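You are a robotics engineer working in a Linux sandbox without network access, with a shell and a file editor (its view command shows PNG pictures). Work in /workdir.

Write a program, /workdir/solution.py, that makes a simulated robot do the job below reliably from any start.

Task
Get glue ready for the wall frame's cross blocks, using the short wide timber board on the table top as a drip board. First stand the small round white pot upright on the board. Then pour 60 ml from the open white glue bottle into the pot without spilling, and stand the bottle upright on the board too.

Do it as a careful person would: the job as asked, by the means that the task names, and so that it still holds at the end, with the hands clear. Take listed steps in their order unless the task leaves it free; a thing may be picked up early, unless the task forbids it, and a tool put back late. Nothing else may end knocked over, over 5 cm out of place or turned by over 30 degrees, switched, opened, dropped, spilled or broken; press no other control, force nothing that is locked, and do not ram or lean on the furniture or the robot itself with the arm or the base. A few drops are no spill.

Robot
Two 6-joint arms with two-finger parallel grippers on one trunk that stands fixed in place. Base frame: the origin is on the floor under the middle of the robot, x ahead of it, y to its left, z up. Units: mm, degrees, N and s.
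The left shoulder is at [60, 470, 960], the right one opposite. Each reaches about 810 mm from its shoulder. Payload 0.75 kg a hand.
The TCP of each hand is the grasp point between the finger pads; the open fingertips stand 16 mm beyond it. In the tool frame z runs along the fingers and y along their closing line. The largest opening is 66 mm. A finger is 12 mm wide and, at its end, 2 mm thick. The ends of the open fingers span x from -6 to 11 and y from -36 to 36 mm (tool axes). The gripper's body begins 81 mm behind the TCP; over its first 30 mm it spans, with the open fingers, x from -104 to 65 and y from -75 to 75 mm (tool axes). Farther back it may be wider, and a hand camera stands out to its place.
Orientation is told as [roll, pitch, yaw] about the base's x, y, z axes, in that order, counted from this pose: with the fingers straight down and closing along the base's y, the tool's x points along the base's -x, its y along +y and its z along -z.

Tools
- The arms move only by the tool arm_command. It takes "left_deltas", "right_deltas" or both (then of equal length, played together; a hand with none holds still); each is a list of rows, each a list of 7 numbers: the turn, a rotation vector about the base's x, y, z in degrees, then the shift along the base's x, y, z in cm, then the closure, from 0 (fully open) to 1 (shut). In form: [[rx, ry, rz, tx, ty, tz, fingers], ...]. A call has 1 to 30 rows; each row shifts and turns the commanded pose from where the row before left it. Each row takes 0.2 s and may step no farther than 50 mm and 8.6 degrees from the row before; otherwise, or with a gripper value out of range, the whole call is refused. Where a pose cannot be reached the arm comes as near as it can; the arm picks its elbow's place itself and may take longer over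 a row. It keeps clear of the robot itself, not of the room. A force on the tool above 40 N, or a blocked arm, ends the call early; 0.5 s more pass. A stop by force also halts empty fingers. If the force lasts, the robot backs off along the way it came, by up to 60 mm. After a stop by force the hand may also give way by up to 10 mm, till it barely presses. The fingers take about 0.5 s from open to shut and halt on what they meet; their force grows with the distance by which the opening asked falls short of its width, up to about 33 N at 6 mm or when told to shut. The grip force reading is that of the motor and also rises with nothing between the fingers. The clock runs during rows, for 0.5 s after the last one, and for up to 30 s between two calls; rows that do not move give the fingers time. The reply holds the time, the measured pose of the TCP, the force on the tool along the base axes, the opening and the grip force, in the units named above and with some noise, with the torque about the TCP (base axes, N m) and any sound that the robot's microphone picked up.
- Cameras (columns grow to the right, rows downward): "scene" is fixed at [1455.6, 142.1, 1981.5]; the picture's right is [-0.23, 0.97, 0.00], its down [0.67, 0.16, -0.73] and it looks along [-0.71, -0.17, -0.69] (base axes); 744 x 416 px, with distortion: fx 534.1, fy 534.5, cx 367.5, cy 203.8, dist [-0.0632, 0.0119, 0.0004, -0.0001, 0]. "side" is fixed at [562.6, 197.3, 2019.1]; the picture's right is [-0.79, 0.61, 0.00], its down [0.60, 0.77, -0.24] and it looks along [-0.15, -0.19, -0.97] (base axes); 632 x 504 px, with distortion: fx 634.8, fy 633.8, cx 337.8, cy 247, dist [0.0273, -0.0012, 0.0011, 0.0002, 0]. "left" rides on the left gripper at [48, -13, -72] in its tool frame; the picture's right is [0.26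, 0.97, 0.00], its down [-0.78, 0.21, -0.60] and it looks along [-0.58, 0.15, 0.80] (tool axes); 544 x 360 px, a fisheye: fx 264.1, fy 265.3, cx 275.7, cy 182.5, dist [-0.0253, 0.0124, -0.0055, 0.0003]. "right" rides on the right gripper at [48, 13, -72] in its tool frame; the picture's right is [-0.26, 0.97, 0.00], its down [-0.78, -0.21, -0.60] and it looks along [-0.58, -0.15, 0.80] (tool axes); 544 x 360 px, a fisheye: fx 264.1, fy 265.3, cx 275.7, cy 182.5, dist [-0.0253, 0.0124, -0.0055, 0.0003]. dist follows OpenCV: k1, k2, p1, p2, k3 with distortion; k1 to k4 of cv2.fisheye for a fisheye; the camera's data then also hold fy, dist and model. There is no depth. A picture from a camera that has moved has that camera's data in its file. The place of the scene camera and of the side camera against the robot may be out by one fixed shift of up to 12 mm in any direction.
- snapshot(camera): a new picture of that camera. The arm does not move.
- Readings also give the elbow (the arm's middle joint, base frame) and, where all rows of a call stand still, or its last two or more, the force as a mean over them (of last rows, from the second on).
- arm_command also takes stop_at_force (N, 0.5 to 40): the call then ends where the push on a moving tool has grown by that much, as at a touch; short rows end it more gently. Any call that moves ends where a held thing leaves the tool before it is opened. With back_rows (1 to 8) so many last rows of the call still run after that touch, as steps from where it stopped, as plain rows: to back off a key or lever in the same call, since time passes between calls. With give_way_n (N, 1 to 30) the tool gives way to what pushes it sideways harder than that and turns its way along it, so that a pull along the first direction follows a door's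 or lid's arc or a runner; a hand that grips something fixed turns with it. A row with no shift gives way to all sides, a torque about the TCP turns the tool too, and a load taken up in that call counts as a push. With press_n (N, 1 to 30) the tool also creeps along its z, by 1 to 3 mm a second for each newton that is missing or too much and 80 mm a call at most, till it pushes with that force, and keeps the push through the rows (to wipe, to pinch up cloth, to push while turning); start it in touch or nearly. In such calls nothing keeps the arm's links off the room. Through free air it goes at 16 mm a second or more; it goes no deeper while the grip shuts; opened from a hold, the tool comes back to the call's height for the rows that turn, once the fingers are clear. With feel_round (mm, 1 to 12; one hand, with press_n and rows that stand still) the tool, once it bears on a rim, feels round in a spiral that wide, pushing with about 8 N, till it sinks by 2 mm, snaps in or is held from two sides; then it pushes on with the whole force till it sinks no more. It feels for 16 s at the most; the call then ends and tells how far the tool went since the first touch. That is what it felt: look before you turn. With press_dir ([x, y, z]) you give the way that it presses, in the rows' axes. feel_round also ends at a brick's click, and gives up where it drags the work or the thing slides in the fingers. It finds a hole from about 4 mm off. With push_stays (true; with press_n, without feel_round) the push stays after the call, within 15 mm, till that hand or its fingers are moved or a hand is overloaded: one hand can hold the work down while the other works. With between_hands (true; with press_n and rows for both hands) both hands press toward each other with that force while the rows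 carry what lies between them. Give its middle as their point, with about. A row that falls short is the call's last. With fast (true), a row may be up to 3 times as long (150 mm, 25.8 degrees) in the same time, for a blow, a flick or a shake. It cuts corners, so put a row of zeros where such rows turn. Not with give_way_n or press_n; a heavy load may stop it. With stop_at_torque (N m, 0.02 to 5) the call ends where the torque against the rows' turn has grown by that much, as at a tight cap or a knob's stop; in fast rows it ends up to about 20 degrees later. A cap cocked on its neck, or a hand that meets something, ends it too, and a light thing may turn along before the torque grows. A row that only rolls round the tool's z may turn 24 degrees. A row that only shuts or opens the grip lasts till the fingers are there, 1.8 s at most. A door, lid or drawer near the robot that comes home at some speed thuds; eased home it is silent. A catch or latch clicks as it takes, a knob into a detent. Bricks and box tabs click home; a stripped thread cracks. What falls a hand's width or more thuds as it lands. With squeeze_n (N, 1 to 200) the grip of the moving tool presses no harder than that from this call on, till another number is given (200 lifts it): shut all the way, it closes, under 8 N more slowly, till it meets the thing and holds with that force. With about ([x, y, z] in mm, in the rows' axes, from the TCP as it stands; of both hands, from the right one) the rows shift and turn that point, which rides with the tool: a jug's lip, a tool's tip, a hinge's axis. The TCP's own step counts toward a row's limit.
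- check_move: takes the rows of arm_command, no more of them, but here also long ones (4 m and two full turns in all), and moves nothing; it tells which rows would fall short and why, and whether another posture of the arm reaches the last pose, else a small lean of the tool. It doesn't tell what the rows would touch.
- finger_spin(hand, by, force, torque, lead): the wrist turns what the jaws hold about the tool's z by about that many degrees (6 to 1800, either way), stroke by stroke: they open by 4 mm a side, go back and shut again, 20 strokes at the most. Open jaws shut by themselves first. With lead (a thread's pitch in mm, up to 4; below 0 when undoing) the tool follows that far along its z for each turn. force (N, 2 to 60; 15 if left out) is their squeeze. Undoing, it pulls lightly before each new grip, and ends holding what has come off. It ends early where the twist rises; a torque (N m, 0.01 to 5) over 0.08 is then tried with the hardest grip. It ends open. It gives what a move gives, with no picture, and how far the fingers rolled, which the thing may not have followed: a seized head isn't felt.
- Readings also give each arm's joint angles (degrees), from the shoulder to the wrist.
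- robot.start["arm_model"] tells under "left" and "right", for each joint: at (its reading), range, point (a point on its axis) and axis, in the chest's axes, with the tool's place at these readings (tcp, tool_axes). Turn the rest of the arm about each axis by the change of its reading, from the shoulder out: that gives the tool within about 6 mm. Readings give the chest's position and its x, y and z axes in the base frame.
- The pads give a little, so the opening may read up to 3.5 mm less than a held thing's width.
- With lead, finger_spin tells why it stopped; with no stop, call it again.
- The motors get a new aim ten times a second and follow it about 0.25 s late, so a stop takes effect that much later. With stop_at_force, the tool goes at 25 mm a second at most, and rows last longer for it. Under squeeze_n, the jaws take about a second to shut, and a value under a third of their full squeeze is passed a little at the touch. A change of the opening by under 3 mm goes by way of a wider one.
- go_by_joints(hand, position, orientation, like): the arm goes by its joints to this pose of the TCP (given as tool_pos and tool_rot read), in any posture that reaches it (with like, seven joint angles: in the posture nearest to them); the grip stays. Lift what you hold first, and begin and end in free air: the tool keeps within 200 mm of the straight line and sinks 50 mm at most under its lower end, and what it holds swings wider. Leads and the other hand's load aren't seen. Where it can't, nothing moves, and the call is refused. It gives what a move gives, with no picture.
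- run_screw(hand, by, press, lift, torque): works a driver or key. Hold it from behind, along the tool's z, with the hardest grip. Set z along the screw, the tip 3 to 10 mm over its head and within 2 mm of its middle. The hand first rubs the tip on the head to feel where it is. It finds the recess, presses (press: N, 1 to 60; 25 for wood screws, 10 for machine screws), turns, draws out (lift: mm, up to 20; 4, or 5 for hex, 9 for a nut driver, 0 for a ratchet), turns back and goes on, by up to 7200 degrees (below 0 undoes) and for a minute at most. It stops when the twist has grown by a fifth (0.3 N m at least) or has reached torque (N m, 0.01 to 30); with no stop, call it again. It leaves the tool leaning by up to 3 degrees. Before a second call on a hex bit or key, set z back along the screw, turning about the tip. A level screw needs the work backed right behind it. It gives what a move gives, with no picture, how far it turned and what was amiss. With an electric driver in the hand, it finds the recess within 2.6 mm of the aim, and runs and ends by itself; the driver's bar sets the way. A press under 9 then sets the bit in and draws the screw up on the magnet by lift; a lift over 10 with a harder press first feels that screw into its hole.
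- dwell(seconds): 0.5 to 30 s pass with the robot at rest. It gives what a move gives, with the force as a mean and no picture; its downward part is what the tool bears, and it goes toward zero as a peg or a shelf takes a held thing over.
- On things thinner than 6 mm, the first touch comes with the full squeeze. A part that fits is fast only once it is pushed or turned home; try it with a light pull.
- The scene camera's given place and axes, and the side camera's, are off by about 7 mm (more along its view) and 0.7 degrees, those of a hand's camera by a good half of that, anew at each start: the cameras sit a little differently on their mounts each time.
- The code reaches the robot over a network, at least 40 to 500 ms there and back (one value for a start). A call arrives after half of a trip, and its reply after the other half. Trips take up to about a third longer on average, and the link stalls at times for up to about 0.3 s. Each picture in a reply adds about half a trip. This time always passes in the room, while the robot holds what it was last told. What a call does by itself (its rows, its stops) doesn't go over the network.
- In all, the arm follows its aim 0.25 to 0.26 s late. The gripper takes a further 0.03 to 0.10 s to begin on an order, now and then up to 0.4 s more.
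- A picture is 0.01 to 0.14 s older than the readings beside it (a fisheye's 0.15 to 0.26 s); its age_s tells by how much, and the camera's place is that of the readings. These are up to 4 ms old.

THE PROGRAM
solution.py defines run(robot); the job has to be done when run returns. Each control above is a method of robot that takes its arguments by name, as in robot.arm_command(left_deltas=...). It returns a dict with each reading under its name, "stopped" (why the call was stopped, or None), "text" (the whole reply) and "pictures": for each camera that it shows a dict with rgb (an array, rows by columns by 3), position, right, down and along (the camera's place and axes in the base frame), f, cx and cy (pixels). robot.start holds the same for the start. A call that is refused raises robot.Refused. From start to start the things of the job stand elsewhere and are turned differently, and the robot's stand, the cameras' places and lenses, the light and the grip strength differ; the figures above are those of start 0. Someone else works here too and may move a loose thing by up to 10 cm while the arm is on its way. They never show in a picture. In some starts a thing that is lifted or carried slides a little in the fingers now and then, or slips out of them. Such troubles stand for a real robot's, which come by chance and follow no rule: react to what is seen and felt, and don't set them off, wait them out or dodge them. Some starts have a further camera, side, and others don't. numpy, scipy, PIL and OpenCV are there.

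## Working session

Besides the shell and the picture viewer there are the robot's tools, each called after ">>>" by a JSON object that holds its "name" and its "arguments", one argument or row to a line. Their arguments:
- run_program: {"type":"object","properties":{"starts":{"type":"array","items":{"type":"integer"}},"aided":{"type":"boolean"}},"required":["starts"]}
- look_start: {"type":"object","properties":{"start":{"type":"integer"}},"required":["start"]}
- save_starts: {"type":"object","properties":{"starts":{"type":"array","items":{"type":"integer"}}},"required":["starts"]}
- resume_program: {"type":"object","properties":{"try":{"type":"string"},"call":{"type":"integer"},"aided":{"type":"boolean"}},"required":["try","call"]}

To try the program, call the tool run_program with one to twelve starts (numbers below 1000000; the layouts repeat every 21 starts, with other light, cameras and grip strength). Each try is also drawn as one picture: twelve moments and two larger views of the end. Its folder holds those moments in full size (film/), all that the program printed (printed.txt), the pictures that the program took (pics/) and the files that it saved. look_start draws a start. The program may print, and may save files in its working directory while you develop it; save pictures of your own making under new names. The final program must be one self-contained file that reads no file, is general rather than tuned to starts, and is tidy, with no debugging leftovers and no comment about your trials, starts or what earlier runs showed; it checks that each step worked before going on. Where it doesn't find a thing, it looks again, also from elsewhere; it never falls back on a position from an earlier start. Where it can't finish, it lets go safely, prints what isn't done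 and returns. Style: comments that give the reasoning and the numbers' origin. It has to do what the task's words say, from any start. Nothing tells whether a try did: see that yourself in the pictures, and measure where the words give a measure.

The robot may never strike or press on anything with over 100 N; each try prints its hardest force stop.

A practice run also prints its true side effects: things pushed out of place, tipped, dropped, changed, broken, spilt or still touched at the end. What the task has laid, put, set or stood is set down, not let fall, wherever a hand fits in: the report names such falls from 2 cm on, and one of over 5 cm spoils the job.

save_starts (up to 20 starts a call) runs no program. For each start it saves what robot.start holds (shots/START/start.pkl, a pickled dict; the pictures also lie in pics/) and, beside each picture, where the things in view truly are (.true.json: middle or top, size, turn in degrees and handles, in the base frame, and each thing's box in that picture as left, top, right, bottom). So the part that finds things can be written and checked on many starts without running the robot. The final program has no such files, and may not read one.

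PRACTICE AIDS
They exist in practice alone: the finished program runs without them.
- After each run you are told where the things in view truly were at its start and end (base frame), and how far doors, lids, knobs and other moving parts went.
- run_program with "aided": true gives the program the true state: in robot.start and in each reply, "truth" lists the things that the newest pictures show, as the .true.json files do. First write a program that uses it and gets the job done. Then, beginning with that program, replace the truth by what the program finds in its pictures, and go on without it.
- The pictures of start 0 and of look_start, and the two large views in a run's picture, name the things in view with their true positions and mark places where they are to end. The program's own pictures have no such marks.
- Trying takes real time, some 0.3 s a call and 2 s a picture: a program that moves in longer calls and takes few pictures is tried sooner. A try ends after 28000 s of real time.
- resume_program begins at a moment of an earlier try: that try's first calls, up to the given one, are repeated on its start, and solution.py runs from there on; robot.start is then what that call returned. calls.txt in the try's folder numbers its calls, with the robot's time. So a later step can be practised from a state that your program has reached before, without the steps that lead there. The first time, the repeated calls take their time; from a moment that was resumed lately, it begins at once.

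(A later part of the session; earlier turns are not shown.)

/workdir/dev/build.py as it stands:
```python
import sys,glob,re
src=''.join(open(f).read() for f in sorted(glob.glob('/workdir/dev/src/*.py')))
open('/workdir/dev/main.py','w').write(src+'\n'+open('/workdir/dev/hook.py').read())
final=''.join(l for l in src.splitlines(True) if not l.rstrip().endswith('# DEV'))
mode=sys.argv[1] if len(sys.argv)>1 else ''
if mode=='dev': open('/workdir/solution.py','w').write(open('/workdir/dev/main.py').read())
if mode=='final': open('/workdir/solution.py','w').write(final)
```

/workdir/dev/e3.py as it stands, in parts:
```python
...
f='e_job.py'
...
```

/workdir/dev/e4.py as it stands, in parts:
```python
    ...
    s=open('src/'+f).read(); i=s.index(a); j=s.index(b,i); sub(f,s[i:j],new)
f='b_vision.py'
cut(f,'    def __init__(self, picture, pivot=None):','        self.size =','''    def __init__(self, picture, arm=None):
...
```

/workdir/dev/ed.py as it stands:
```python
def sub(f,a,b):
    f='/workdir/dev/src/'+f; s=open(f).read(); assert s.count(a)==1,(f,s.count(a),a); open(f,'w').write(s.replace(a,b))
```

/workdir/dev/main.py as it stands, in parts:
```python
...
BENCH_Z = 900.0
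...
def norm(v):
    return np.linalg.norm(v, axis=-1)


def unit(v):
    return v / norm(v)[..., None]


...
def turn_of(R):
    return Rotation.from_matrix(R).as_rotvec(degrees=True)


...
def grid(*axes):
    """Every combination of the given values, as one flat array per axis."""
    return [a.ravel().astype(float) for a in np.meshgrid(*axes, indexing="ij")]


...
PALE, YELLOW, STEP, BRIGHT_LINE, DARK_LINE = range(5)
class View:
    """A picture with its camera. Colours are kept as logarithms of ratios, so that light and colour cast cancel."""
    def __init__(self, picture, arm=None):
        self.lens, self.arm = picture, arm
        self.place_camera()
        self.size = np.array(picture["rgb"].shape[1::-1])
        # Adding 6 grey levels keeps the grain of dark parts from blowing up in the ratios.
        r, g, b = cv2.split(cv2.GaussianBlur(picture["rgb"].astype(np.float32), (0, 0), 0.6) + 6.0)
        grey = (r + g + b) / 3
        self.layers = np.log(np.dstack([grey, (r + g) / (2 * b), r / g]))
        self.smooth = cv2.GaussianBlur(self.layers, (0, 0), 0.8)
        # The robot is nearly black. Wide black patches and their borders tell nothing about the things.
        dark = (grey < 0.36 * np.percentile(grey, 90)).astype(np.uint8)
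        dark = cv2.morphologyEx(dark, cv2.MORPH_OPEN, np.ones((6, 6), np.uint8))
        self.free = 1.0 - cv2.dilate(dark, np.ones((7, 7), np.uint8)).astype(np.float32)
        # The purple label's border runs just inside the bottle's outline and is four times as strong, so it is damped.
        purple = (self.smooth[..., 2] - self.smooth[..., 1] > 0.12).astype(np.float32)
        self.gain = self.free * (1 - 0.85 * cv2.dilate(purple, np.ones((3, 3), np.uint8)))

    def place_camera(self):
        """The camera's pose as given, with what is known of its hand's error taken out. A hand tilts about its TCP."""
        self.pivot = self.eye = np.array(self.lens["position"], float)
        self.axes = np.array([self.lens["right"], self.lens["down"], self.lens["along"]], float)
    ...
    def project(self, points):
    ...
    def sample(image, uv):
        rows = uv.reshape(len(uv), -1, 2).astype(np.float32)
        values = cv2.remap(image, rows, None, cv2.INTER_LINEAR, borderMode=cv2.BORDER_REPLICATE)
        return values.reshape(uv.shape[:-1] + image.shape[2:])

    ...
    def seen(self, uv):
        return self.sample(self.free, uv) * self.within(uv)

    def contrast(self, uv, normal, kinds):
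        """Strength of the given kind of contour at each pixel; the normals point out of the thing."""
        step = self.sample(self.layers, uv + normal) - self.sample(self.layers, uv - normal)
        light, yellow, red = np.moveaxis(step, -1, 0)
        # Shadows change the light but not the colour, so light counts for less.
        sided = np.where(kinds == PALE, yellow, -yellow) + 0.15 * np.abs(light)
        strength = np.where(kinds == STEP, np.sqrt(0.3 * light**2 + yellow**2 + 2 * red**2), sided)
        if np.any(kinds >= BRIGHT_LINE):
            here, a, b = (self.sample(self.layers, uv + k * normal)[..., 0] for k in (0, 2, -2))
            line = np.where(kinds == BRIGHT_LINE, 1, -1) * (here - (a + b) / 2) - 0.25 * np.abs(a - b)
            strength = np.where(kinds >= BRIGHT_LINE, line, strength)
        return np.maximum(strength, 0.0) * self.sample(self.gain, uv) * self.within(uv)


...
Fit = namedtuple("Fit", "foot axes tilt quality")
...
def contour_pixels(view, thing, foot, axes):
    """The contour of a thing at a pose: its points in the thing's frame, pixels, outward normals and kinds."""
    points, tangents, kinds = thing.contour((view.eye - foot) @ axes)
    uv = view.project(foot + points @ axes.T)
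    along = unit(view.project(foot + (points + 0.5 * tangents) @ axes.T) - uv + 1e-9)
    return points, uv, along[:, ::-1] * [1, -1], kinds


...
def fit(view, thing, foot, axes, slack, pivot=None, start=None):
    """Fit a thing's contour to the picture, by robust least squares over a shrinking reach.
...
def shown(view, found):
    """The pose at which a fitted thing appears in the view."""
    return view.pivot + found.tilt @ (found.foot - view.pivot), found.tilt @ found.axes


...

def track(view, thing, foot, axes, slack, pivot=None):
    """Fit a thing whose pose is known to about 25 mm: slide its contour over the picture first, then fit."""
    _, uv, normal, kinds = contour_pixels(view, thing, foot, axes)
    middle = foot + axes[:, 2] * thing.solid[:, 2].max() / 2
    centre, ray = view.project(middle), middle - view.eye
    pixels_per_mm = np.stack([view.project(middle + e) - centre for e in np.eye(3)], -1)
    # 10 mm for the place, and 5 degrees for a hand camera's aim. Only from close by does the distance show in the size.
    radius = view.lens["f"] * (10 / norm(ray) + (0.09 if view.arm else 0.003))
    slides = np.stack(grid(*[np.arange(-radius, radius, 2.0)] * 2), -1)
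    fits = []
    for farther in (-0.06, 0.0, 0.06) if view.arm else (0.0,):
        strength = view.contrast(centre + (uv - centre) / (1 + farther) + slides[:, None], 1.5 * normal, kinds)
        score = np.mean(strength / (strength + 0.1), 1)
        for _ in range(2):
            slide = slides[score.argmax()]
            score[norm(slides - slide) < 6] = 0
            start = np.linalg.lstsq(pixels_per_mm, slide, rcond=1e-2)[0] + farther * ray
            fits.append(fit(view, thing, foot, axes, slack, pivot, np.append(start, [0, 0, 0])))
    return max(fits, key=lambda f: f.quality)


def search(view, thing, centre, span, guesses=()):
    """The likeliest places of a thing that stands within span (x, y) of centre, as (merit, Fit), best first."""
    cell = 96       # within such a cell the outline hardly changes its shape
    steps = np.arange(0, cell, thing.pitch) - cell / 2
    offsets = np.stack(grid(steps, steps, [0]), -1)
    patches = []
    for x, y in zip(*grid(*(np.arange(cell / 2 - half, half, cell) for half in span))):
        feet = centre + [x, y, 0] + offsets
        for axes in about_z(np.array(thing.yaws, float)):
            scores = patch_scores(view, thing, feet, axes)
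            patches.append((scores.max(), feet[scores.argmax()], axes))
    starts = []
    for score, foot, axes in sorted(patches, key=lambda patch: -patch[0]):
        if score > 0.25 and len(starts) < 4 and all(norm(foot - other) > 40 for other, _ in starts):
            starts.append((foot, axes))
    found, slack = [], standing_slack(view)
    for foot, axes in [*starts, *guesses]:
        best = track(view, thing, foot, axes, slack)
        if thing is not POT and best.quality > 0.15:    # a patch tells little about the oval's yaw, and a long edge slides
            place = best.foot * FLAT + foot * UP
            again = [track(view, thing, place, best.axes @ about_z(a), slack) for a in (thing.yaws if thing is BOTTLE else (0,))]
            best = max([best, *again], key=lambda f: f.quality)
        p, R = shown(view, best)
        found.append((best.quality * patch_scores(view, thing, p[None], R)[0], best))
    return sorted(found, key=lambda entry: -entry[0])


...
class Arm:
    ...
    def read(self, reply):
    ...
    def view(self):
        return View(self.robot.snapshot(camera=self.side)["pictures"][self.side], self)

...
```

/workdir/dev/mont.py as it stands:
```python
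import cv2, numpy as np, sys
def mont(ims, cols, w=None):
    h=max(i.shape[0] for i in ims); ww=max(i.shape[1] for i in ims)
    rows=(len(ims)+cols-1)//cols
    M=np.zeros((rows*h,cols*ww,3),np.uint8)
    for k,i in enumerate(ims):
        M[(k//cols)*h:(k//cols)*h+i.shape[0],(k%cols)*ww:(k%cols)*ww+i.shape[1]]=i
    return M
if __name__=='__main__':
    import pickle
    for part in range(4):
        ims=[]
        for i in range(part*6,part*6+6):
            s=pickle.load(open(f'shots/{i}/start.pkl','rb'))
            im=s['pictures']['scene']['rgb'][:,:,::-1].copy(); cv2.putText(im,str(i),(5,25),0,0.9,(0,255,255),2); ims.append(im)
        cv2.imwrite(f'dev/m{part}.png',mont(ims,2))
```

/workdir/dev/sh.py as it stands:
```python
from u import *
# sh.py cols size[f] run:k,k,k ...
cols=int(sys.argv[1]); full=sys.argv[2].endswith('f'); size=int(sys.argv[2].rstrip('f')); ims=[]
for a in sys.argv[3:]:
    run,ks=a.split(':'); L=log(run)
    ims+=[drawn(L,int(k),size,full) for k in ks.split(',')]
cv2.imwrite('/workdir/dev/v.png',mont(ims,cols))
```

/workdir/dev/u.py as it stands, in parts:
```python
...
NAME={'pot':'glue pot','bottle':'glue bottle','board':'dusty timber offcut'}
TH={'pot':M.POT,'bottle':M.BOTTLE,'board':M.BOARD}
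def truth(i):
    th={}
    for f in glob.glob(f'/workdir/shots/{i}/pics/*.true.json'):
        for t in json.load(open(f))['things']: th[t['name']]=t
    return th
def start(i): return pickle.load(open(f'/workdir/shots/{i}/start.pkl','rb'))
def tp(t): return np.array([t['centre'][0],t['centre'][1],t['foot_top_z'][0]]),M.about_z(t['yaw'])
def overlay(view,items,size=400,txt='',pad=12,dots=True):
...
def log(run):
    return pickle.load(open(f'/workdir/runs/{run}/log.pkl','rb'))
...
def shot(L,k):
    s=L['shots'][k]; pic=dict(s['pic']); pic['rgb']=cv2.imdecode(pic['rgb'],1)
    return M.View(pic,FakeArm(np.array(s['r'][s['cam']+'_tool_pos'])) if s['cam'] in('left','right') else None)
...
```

View /workdir/dev/v.png

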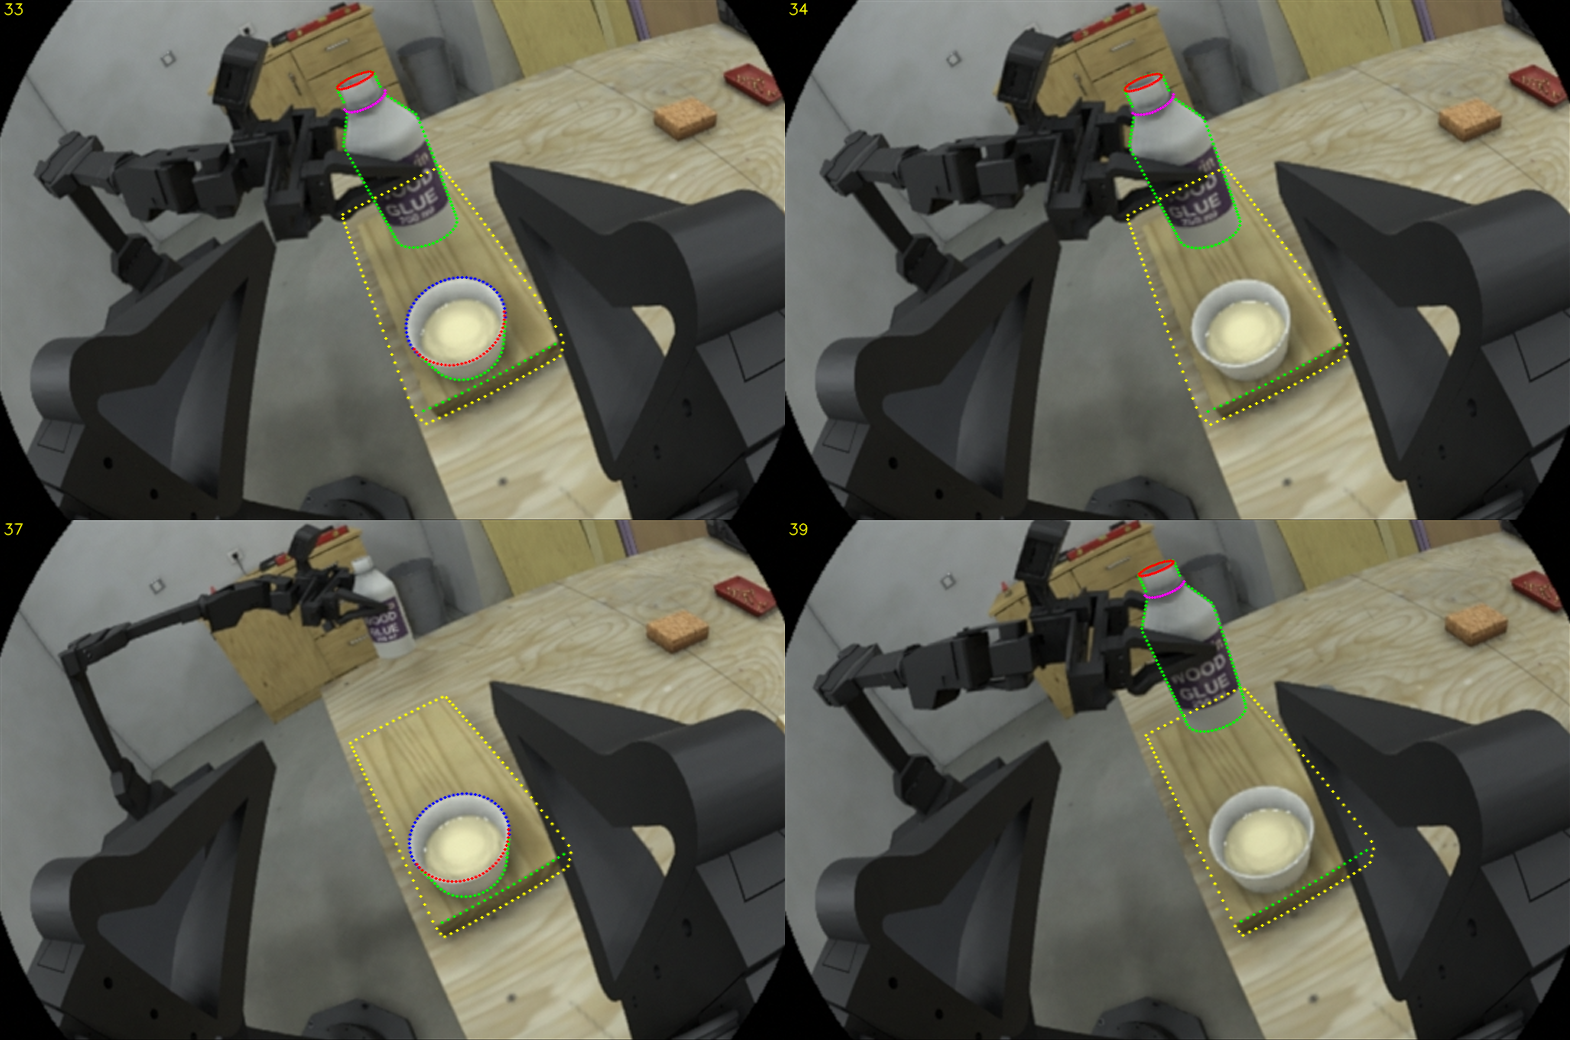

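```bash
cd /workdir/dev; rm -rf src_bak4; cp -r src src_bak4; cp main.py main_old.py; cat > e5.py <<'E'
from ed import sub
sub('b_vision.py','''        self.gain = self.free * (1 - 0.85 * cv2.dilate(purple, np.ones((3, 3), np.uint8)))
''','''        self.gain = self.free * (1 - 0.85 * cv2.dilate(purple, np.ones((3, 3), np.uint8)))
        bench = self.project(np.stack(grid(np.arange(520, 900, 15), np.arange(-500, 500, 15), [BENCH_Z]), -1))
        hues = self.sample(self.smooth, bench)[self.seen(bench) > 0.5, 1]
        self.bench_hue = np.median(hues) if len(hues) else 0.0
''')
sub('b_vision.py','''        step = self.sample(self.layers, uv + normal) - self.sample(self.layers, uv - normal)
        light, yellow, red = np.moveaxis(step, -1, 0)
        # Shadows change the light but not the colour, so light counts for less.
        sided = np.where(kinds == PALE, yellow, -yellow) + 0.15 * np.abs(light)
''','''        outer, inner = self.sample(self.layers, uv + normal), self.sample(self.layers, uv - normal)
        light, yellow, red = np.moveaxis(outer - inner, -1, 0)
        # The bench is yellower than the floor, but its edge must not pass for the board's.
        yellower = np.minimum(-yellow, inner[..., 1] - self.bench_hue + 0.03)
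        # Shadows change the light but not the colour, so light counts for less.
        sided = np.where(kinds == PALE, yellow, yellower) + 0.15 * np.abs(light)
''')
s=open('src/b_vision.py').read()
a=s.index('def track('); b=s.index('def search(')
s=s[:a]+'''def track(view, thing, foot, axes, slack, pivot=None):
    """Fit a thing whose pose is known to about 40 mm: slide its contour over the picture first, then fit."""
    middle = foot + axes[:, 2] * thing.solid[:, 2].max() / 2
    ray = middle - view.eye
    # 15 mm for the place, and 6 degrees for a hand camera's aim. Only from close by does the distance show in the size.
    radius = view.lens["f"] * (15 / norm(ray) + 0.1 if view.arm else 10 / norm(ray) + 0.003)
    slides = np.stack(grid(*[np.arange(-radius, radius, 2.0)] * 2), -1)
    starts = []
    for farther in np.arange(-42, 43, 14) if view.arm else (0.0,):
        shift = farther * unit(ray)
        _, uv, normal, kinds = contour_pixels(view, thing, foot + shift, axes)
        pixels_per_mm = np.stack([view.project(middle + shift + e) - view.project(middle + shift) for e in np.eye(3)], -1)
        strength = view.contrast(uv[::2] + slides[:, None], 1.5 * normal[::2], kinds[::2])
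        score = np.mean(strength / (strength + 0.1), 1)
        for _ in range(2):
            slide = slides[score.argmax()]
            starts.append((score.max(), shift + np.linalg.lstsq(pixels_per_mm, slide, rcond=1e-2)[0]))
            score[norm(slides - slide) < 6] = 0
    fits = [fit(view, thing, foot, axes, slack, pivot, np.append(shift, [0, 0, 0]))
            for _, shift in sorted(starts, key=lambda start: -start[0])[:8]]
    return max(fits, key=lambda f: f.quality)


'''+s[b:]
open('src/b_vision.py','w').write(s)
E
python3 e5.py; python3 build.py
cat > reg.py <<'E'
# replay standing-thing fits from the raw view, old against new tracker
from u import *
import main_old as O
def run(runs):
  for run in runs:
    L=log(run)
    done=set()
    for e in L['trace']:
        if e[0]!='fit' or e[2].startswith(('held','confirm')): continue
        k,name=e[1],e[3]; s=L['shots'][k]
        key=(name,s['cam'],tuple(np.round(np.array(s['r'][s['cam']+'_tool_pos'])/10)))
        if key in done: continue
        done.add(key)
        t=s['truth'].get(NAME[name]); 
        if not t or t['tilt']>3: continue
        p,R=tp(t); p=p+[10,-8,0]
        v=shot(L,k); vo=O.View(v.lens,v.arm)
        t0=time.time(); f=M.track(v,TH[name],p,R,(15,15,10,4,4,6)); t1=time.time()
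        g=O.track(vo,{'pot':O.POT,'board':O.BOARD,'bottle':O.BOTTLE}[name],p,R,(15,15,10,4,4,6)); t2=time.time()
        d=M.norm(M.shown(v,f)[0]-M.shown(v,M.Fit(*g))[0])
        print('*' if d>4 else ' ',run,k,name,'new q %.2f'%f.quality,f.foot-p,M.turn_of(f.tilt)[:2],'old q %.2f'%g.quality,g.foot-p,M.turn_of(g.tilt)[:2],'d %.1f'%d,'%.2f %.2f'%(t1-t0,t2-t1),flush=True)
run(sys.argv[1:])
E
(python3 reg.py 021_start15 021_start19 021_start3 021_start4 021_start12 > r1.txt &  python3 reg.py 021_start18 021_start20 021_start7 020_start9 020_start6 020_start14 020_start2 020_start13 > r2.txt; wait); cat r1.txt r2.txt | wc -l; grep -h '^\*' r1.txt r2.txt; grep -h board r1.txt | cut -c1-140
```

```text
190
* 021_start19 15 bottle new q 0.36 [13.6 29.8 -3.8] [1.2 0.4] old q 0.20 [ 9.9 31.  11.6] [ 0.2 -3.1] d 22.6 0.50 0.30
* 021_start19 16 bottle new q 0.43 [11.5 27.1 -4.2] [ 0.9 -0.6] old q 0.22 [-15.6  -9.6   2.5] [ 1.2 -0.9] d 45.3 0.49 0.30
* 021_start19 37 board new q 0.29 [-4.4 11.3 -6.2] [-1.1  0.7] old q 0.31 [-26.5   0.7   5.8] [ 0.1 -2. ] d 20.6 0.27 0.16
* 021_start19 38 board new q 0.28 [-8.8 13.  -9.1] [-1.2 -0. ] old q 0.29 [-25.6   1.8   5.4] [ 0.2 -1.2] d 23.3 0.26 0.18
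* 021_start19 39 board new q 0.26 [-13.1   2.4   4.7] [ 0.1 -1.3] old q 0.31 [-25.1   2.1   5.7] [ 0.  -0.9] d 13.8 0.29 0.23
* 021_start19 40 board new q 0.26 [-12.6   2.3   6.2] [-0.  -1.1] old q 0.29 [-24.5   1.5   6.3] [ 0.1 -0.8] d 13.6 0.32 0.18
* 021_start4 38 board new q 0.43 [-11.   23.1 -15.1] [-2.1  5.2] old q 0.42 [-10.5  20.  -12.1] [-1.7  5.2] d 4.3 0.23 0.17
* 021_start18 38 bottle new q 0.23 [-9.8 13.  -3.1] [0.5 5.1] old q 0.23 [-10.7  11.9   4.9] [-0.8  5.6] d 7.5 0.39 0.24
* 021_start20 15 bottle new q 0.47 [12.5 26.8 -2. ] [ 0.1 -0.4] old q 0.47 [15.7 24.6 -0.5] [ 0.  -0.5] d 4.5 0.44 0.34
  021_start15 6 board new q 0.42 [-10.1   6.7 -16.7] [-1.5  4.1] old q 0.42 [ -9.4   6.9 -15.9] [-1.4  4.3] d 0.7 0.35 0.24
  021_start15 30 board new q 0.40 [ 1.9 -2.2 -1.8] [ 7.3 -2.7] old q 0.42 [ 1.9 -2.7 -1.4] [ 7.4 -2.7] d 0.6 0.22 0.15
  021_start15 38 board new q 0.39 [ 2.6 -3.6 -2.3] [ 7.4 -2.6] old q 0.40 [ 2.3 -3.7 -1.9] [ 7.5 -2.5] d 0.8 0.30 0.19
  021_start19 6 board new q 0.49 [-18.5   1.9  -3. ] [-3.  -0.8] old q 0.49 [-18.4   1.9  -3. ] [-3.  -0.8] d 0.1 0.31 0.22
  021_start19 11 board new q 0.44 [-18.3   2.3  -3.5] [-3.1 -0.9] old q 0.45 [-18.3   2.2  -3.5] [-3.1 -0.9] d 0.0 0.31 0.23
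  021_start19 33 board new q 0.34 [-5.2 13.2 -9.4] [-1.4  0.2] old q 0.34 [-5.7 13.4 -9.8] [-1.4  0.1] d 0.4 0.20 0.17
* 021_start19 37 board new q 0.29 [-4.4 11.3 -6.2] [-1.1  0.7] old q 0.31 [-26.5   0.7   5.8] [ 0.1 -2. ] d 20.6 0.27 0.16
* 021_start19 38 board new q 0.28 [-8.8 13.  -9.1] [-1.2 -0. ] old q 0.29 [-25.6   1.8   5.4] [ 0.2 -1.2] d 23.3 0.26 0.18
* 021_start19 39 board new q 0.26 [-13.1   2.4   4.7] [ 0.1 -1.3] old q 0.31 [-25.1   2.1   5.7] [ 0.  -0.9] d 13.8 0.29 0.23
* 021_start19 40 board new q 0.26 [-12.6   2.3   6.2] [-0.  -1.1] old q 0.29 [-24.5   1.5   6.3] [ 0.1 -0.8] d 13.6 0.32 0.18
  021_start3 6 board new q 0.48 [-18.6  -1.4 -17. ] [ 0.5 -3.1] old q 0.47 [-15.5  -1.  -16.3] [ 0.4 -2.3] d 0.6 0.30 0.19
  021_start3 11 board new q 0.47 [-18.6  -1.2 -17.6] [ 0.5 -3.1] old q 0.47 [-15.8  -0.6 -16.9] [ 0.4 -2.5] d 0.6 0.27 0.19
  021_start3 13 board new q 0.48 [-18.2  -1.  -16.9] [ 0.5 -3.1] old q 0.48 [-16.3  -0.3 -16.3] [ 0.4 -2.6] d 0.7 0.25 0.16
  021_start3 27 board new q 0.47 [-5.  -5.3  1.8] [ 3.4 -1.1] old q 0.48 [-6.  -5.6  2.3] [ 3.4 -1.2] d 1.0 0.31 0.14
  021_start4 6 board new q 0.51 [ -1.9   5.8 -14.1] [-0.8 -3.5] old q 0.50 [ -1.9   5.7 -14. ] [-0.8 -3.5] d 0.1 0.32 0.23
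* 021_start4 38 board new q 0.43 [-11.   23.1 -15.1] [-2.1  5.2] old q 0.42 [-10.5  20.  -12.1] [-1.7  5.2] d 4.3 0.23 0.17
  021_start4 40 board new q 0.42 [-18.3   0.4   1.2] [0.8 2.8] old q 0.43 [-15.8   2.7   1. ] [0.4 3.5] d 2.5 0.20 0.14
  021_start12 6 board new q 0.36 [ 4.2 23.9  6.8] [-6.  -0.8] old q 0.36 [ 4.5 23.9  7.2] [-5.9 -0.7] d 0.2 0.23 0.15
  021_start12 11 board new q 0.34 [ 2.9 22.5  6.8] [-5.5 -1. ] old q 0.34 [ 3.1 22.7  7.2] [-5.6 -0.9] d 0.4 0.22 0.15
  021_start12 33 board new q 0.37 [-14.1  11.1  -7.6] [1.5 0.6] old q 0.38 [-13.7   9.9  -5.8] [1.6 0.8] d 2.4 0.18 0.16
```

```bash
cd /workdir/dev; grep -h "start15.* pot" r1.txt | cut -c1-140; cat > o1.py <<'E'
from u import *
ims=[]
for run,k,name in [('021_start19',37,'board'),('021_start19',39,'board'),('021_start19',40,'board'),('021_start15',17,'pot'),('021_start18',38,'bottle'),('021_start19',16,'bottle')]:
    L=log(run); s=L['shots'][k]; p,R=tp(s['truth'][NAME[name]]); p=p+[10,-8,0]; v=shot(L,k)
    f=M.track(v,TH[name],p,R,(15,15,10,4,4,6)); print(v.bench_hue)
    ims.append(overlay(v,[(TH[name],*M.shown(v,f))],600,'%s %d q%.2f'%(run,k,f.quality)))
cv2.imwrite('v.png',mont(ims,3))
E
python3 o1.py
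```

```text
  021_start15 7 pot new q 0.48 [  2.1 -26.8  23. ] [ 6.9 -4.6] old q 0.48 [  2.1 -26.8  23. ] [ 6.9 -4.6] d 0.0 0.29 0.16
  021_start15 8 pot new q 0.42 [-12.7  -7.3   2. ] [8.8 0.1] old q 0.42 [-12.7  -7.3   2. ] [8.8 0.1] d 0.0 0.32 0.21
  021_start15 12 pot new q 0.44 [-15.8   2.8  -3.4] [1.1 2.5] old q 0.44 [-15.9   2.8  -3.4] [1.1 2.4] d 0.0 0.21 0.14
  021_start15 17 pot new q 0.51 [ 12.1 -24.7  21.2] [7.7 1.5] old q 0.51 [ 12.1 -24.7  21.2] [7.7 1.5] d 0.0 0.28 0.17
  021_start15 18 pot new q 0.55 [ 12.5 -25.2  21.9] [7.9 1.6] old q 0.55 [ 12.4 -25.2  22. ] [7.9 1.6] d 0.0 0.28 0.17
  021_start15 30 pot new q 0.46 [ 16.  -24.2  28.7] [ 8.5 -0.6] old q 0.46 [ 16.1 -24.3  28.8] [ 8.5 -0.6] d 0.1 0.22 0.15
  021_start15 31 pot new q 0.52 [ 12.1 -24.2  21.3] [8.  1.7] old q 0.52 [ 12.1 -24.2  21.3] [8.  1.7] d 0.0 0.24 0.16
  021_start15 32 pot new q 0.52 [ 11.9 -24.4  21.5] [8.  1.6] old q 0.53 [ 11.9 -24.4  21.5] [8.  1.6] d 0.0 0.25 0.21
  021_start15 38 pot new q 0.47 [ 15.  -24.9  28.1] [ 8.4 -0.8] old q 0.47 [ 15.  -24.9  28.1] [ 8.4 -0.7] d 0.0 0.23 0.16
  021_start15 41 pot new q 0.54 [ 12.2 -24.4  21.2] [8.  1.7] old q 0.54 [ 12.1 -24.4  21.2] [8.  1.6] d 0.0 0.27 0.19
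  021_start15 43 pot new q 0.54 [ 12.3 -24.4  21.1] [8.  1.6] old q 0.53 [ 12.3 -24.4  21.1] [8.  1.6] d 0.0 0.31 0.23
0.21135835
0.19701749
0.18684125
0.17484951
0.16715904
0.23236464
```

View /workdir/dev/v.png

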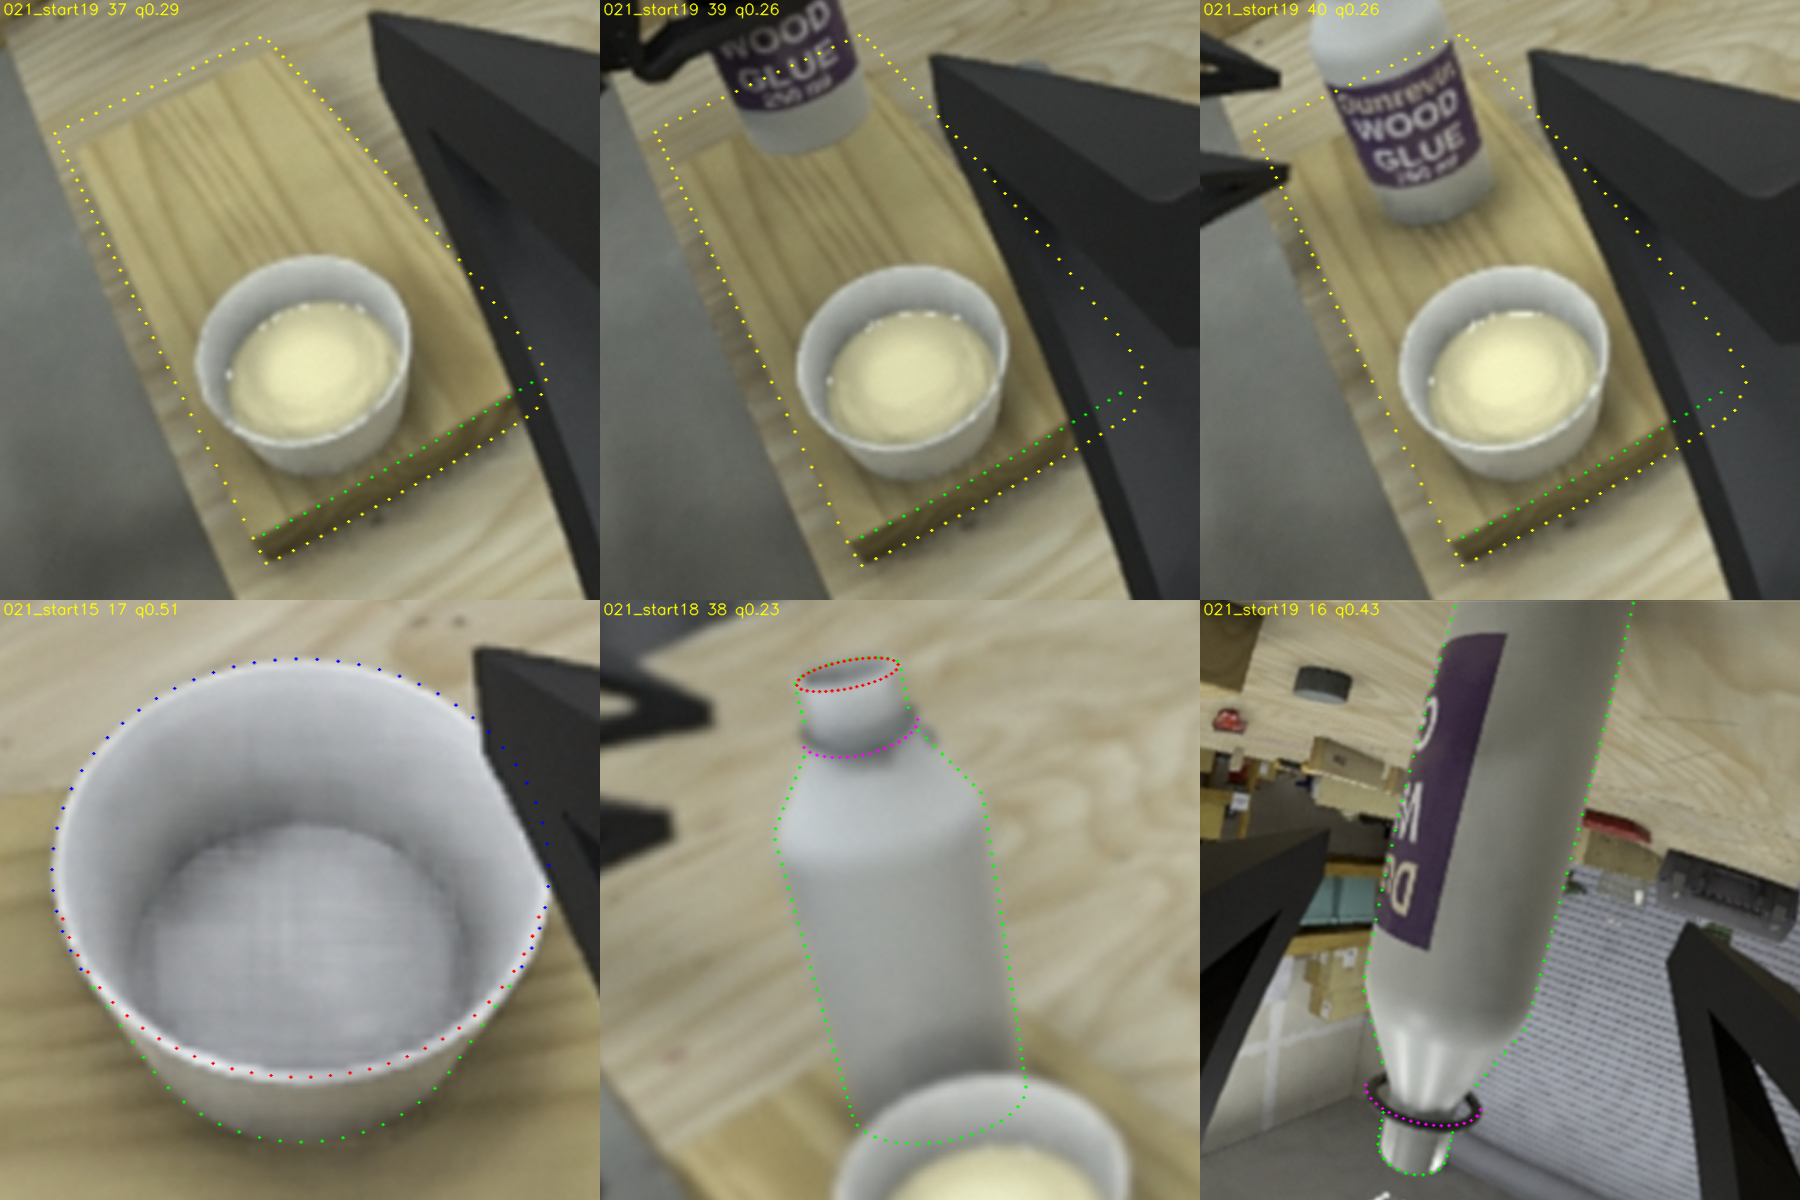

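```bash
cd /workdir/dev; python3 - <<'E'
from u import *
for i in range(40):
    try: t=truth(i)
    except Exception as e: continue
    print(i,[t[n]['size'] for n in NAME.values()],t[NAME['board']]['foot_top_z'])
E
python3 sh.py 3 600 021_start15:30,6,12 021_start3:27,6 021_start4:38
```

```text
0 [[84.0, 82.0, 45.0], [64.0, 45.0, 168.0], [270.0, 140.0, 38.0]] [900.0, 938.0]
1 [[84.0, 82.0, 45.0], [64.0, 45.0, 168.0], [270.0, 140.0, 38.0]] [900.0, 938.0]
2 [[84.0, 82.0, 45.0], [64.0, 45.0, 168.0], [270.0, 140.0, 38.0]] [900.0, 938.0]
3 [[84.0, 82.0, 45.0], [64.0, 45.0, 168.0], [270.0, 140.0, 38.0]] [900.0, 938.0]
4 [[84.0, 82.0, 45.0], [64.0, 45.0, 168.0], [270.0, 140.0, 38.0]] [900.0, 938.0]
5 [[84.0, 82.0, 45.0], [64.0, 45.0, 168.0], [270.0, 140.0, 38.0]] [900.0, 938.0]
6 [[84.0, 82.0, 45.0], [64.0, 45.0, 168.0], [270.0, 140.0, 38.0]] [900.0, 938.0]
7 [[84.0, 82.0, 45.0], [64.0, 45.0, 168.0], [270.0, 140.0, 38.0]] [900.0, 938.0]
8 [[84.0, 82.0, 45.0], [64.0, 45.0, 168.0], [270.0, 140.0, 38.0]] [900.0, 938.0]
9 [[84.0, 82.0, 45.0], [64.0, 45.0, 168.0], [270.0, 140.0, 38.0]] [900.0, 938.0]
10 [[84.0, 82.0, 45.0], [64.0, 45.0, 168.0], [270.0, 140.0, 38.0]] [900.0, 938.0]
11 [[84.0, 82.0, 45.0], [64.0, 45.0, 168.0], [270.0, 140.0, 38.0]] [900.0, 938.0]
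12 [[84.0, 82.0, 45.0], [64.0, 45.0, 168.0], [270.0, 140.0, 38.0]] [900.0, 938.0]
13 [[84.0, 82.0, 45.0], [64.0, 45.0, 168.0], [270.0, 140.0, 38.0]] [900.0, 938.0]
14 [[84.0, 82.0, 45.0], [64.0, 45.0, 168.0], [270.0, 140.0, 38.0]] [900.0, 938.0]
15 [[84.0, 82.0, 45.0], [64.0, 45.0, 168.0], [270.0, 140.0, 38.0]] [900.0, 938.0]
16 [[84.0, 82.0, 45.0], [64.0, 45.0, 168.0], [270.0, 140.0, 38.0]] [900.0, 938.0]
17 [[84.0, 82.0, 45.0], [64.0, 45.0, 168.0], [270.0, 140.0, 38.0]] [900.0, 938.0]
18 [[84.0, 82.0, 45.0], [64.0, 45.0, 168.0], [270.0, 140.0, 38.0]] [900.0, 938.0]
19 [[84.0, 82.0, 45.0], [64.0, 45.0, 168.0], [270.0, 140.0, 38.0]] [900.0, 938.0]
20 [[84.0, 82.0, 45.0], [64.0, 45.0, 168.0], [270.0, 140.0, 38.0]] [900.0, 938.0]
21 [[84.0, 82.0, 45.0], [64.0, 45.0, 168.0], [270.0, 140.0, 38.0]] [900.0, 938.0]
22 [[84.0, 82.0, 45.0], [64.0, 45.0, 168.0], [270.0, 140.0, 38.0]] [900.0, 938.0]
23 [[84.0, 82.0, 45.0], [64.0, 45.0, 168.0], [270.0, 140.0, 38.0]] [900.0, 938.0]
24 [[84.0, 82.0, 45.0], [64.0, 45.0, 168.0], [270.0, 140.0, 38.0]] [900.0, 938.0]
25 [[84.0, 82.0, 45.0], [64.0, 45.0, 168.0], [270.0, 140.0, 38.0]] [900.0, 938.0]
26 [[84.0, 82.0, 45.0], [64.0, 45.0, 168.0], [270.0, 140.0, 38.0]] [900.0, 938.0]
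27 [[84.0, 82.0, 45.0], [64.0, 45.0, 168.0], [270.0, 140.0, 38.0]] [900.0, 938.0]
28 [[84.0, 82.0, 45.0], [64.0, 45.0, 168.0], [270.0, 140.0, 38.0]] [900.0, 938.0]
29 [[84.0, 82.0, 45.0], [64.0, 45.0, 168.0], [270.0, 140.0, 38.0]] [900.0, 938.0]
30 [[84.0, 82.0, 45.0], [64.0, 45.0, 168.0], [270.0, 140.0, 38.0]] [900.0, 938.0]
31 [[84.0, 82.0, 45.0], [64.0, 45.0, 168.0], [270.0, 140.0, 38.0]] [900.0, 938.0]
32 [[84.0, 82.0, 45.0], [64.0, 45.0, 168.0], [270.0, 140.0, 38.0]] [900.0, 938.0]
33 [[84.0, 82.0, 45.0], [64.0, 45.0, 168.0], [270.0, 140.0, 38.0]] [900.0, 938.0]
34 [[84.0, 82.0, 45.0], [64.0, 45.0, 168.0], [270.0, 140.0, 38.0]] [900.0, 938.0]
35 [[84.0, 82.0, 45.0], [64.0, 45.0, 168.0], [270.0, 140.0, 38.0]] [900.0, 938.0]
36 [[84.0, 82.0, 45.0], [64.0, 45.0, 168.0], [270.0, 140.0, 38.0]] [900.0, 938.0]
37 [[84.0, 82.0, 45.0], [64.0, 45.0, 168.0], [270.0, 140.0, 38.0]] [900.0, 938.0]
38 [[84.0, 82.0, 45.0], [64.0, 45.0, 168.0], [270.0, 140.0, 38.0]] [900.0, 938.0]
39 [[84.0, 82.0, 45.0], [64.0, 45.0, 168.0], [270.0, 140.0, 38.0]] [900.0, 938.0]
```

View /workdir/dev/v.png

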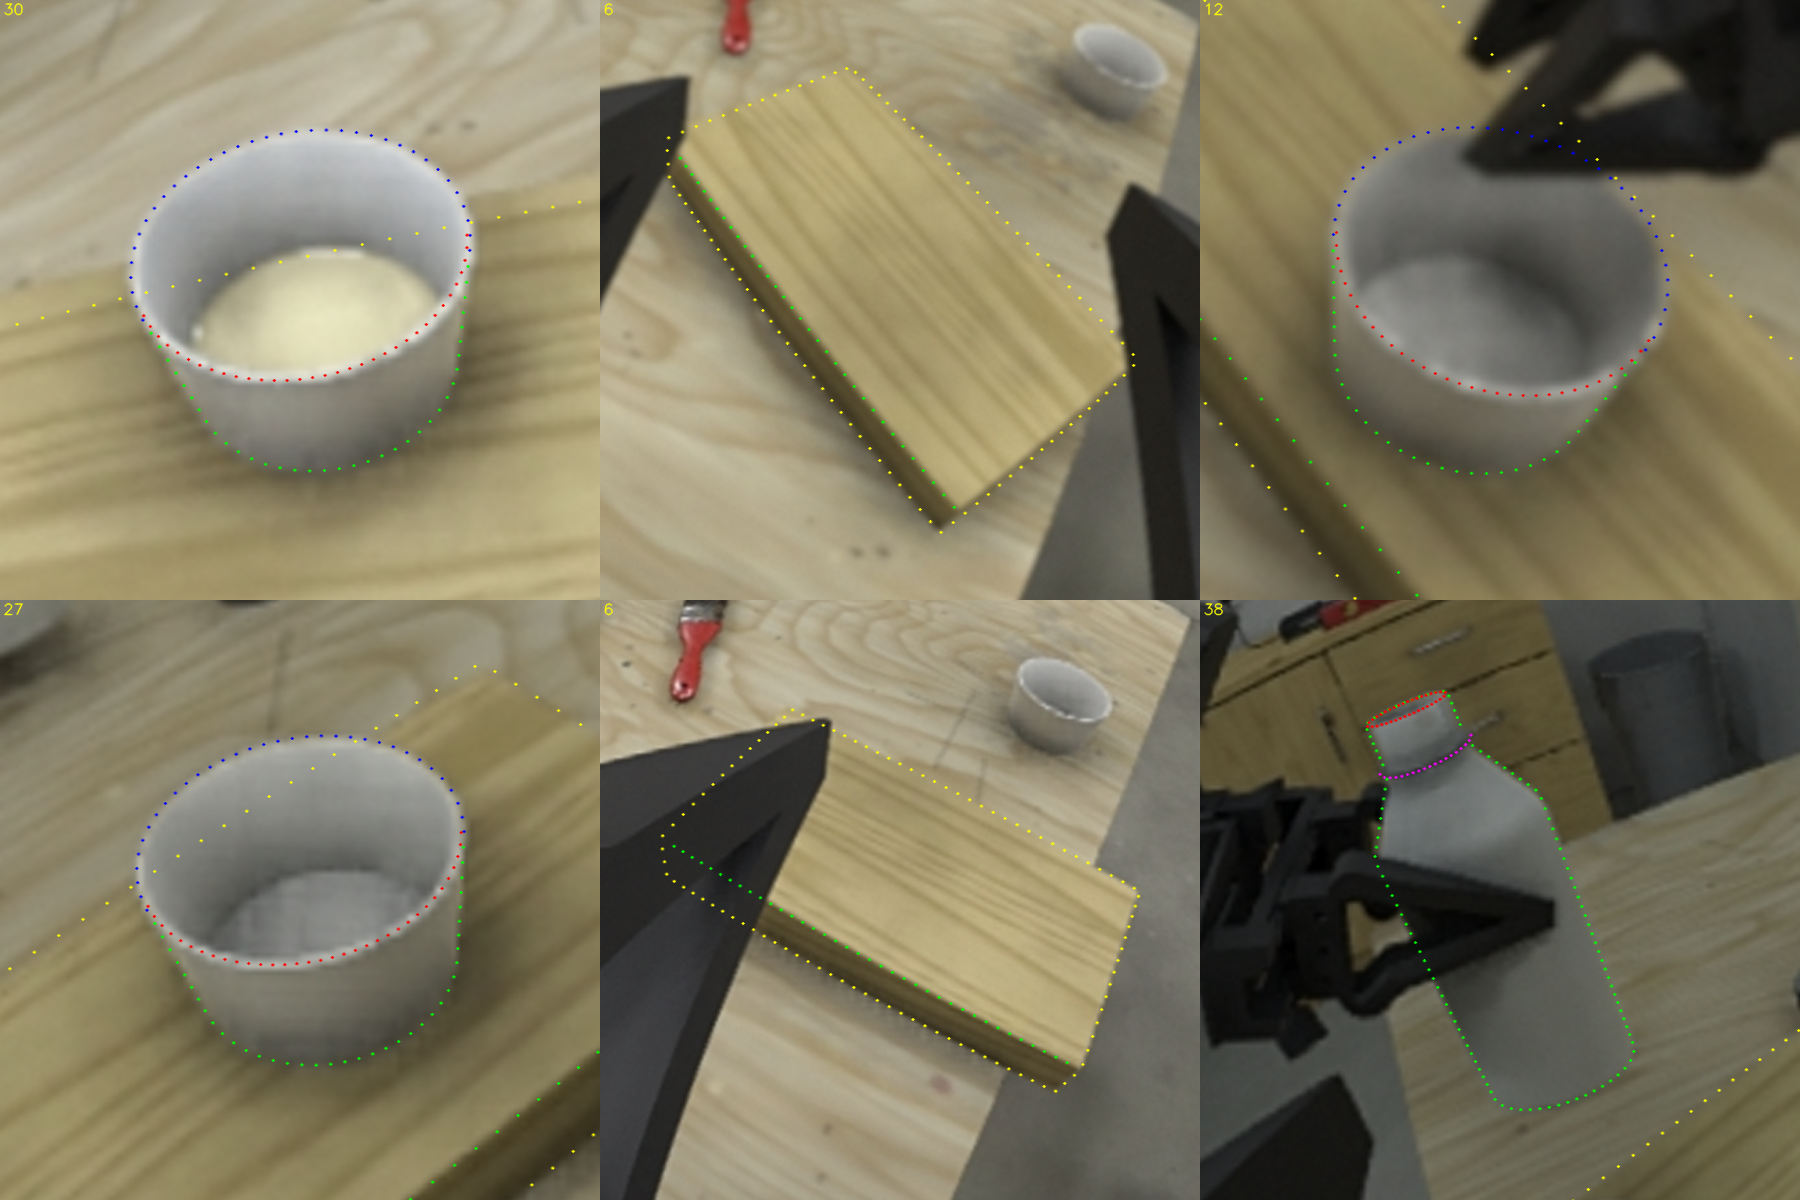

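```bash
cd /workdir/dev; cat > o2.py <<'E'
from u import *
ims=[]
for run,k in [('021_start15',30),('021_start19',37),('021_start19',39),('021_start3',6),('021_start4',38),('021_start12',6),('021_start18',37),('020_start9',6),('021_start7',6)]:
    L=log(run); v=shot(L,k)
    h=(v.layers[...,1]-v.bench_hue); im=cv2.applyColorMap(np.clip((h+0.15)/0.6*255,0,255).astype(np.uint8),cv2.COLORMAP_JET)
    cv2.putText(im,'%s %d %.2f'%(run,k,v.bench_hue),(3,14),0,0.5,(255,255,255),1); ims.append(cv2.resize(im,None,fx=1.2,fy=1.2))
cv2.imwrite('v.png',mont(ims,3))
E
python3 o2.py
```

```text
(no output)
```

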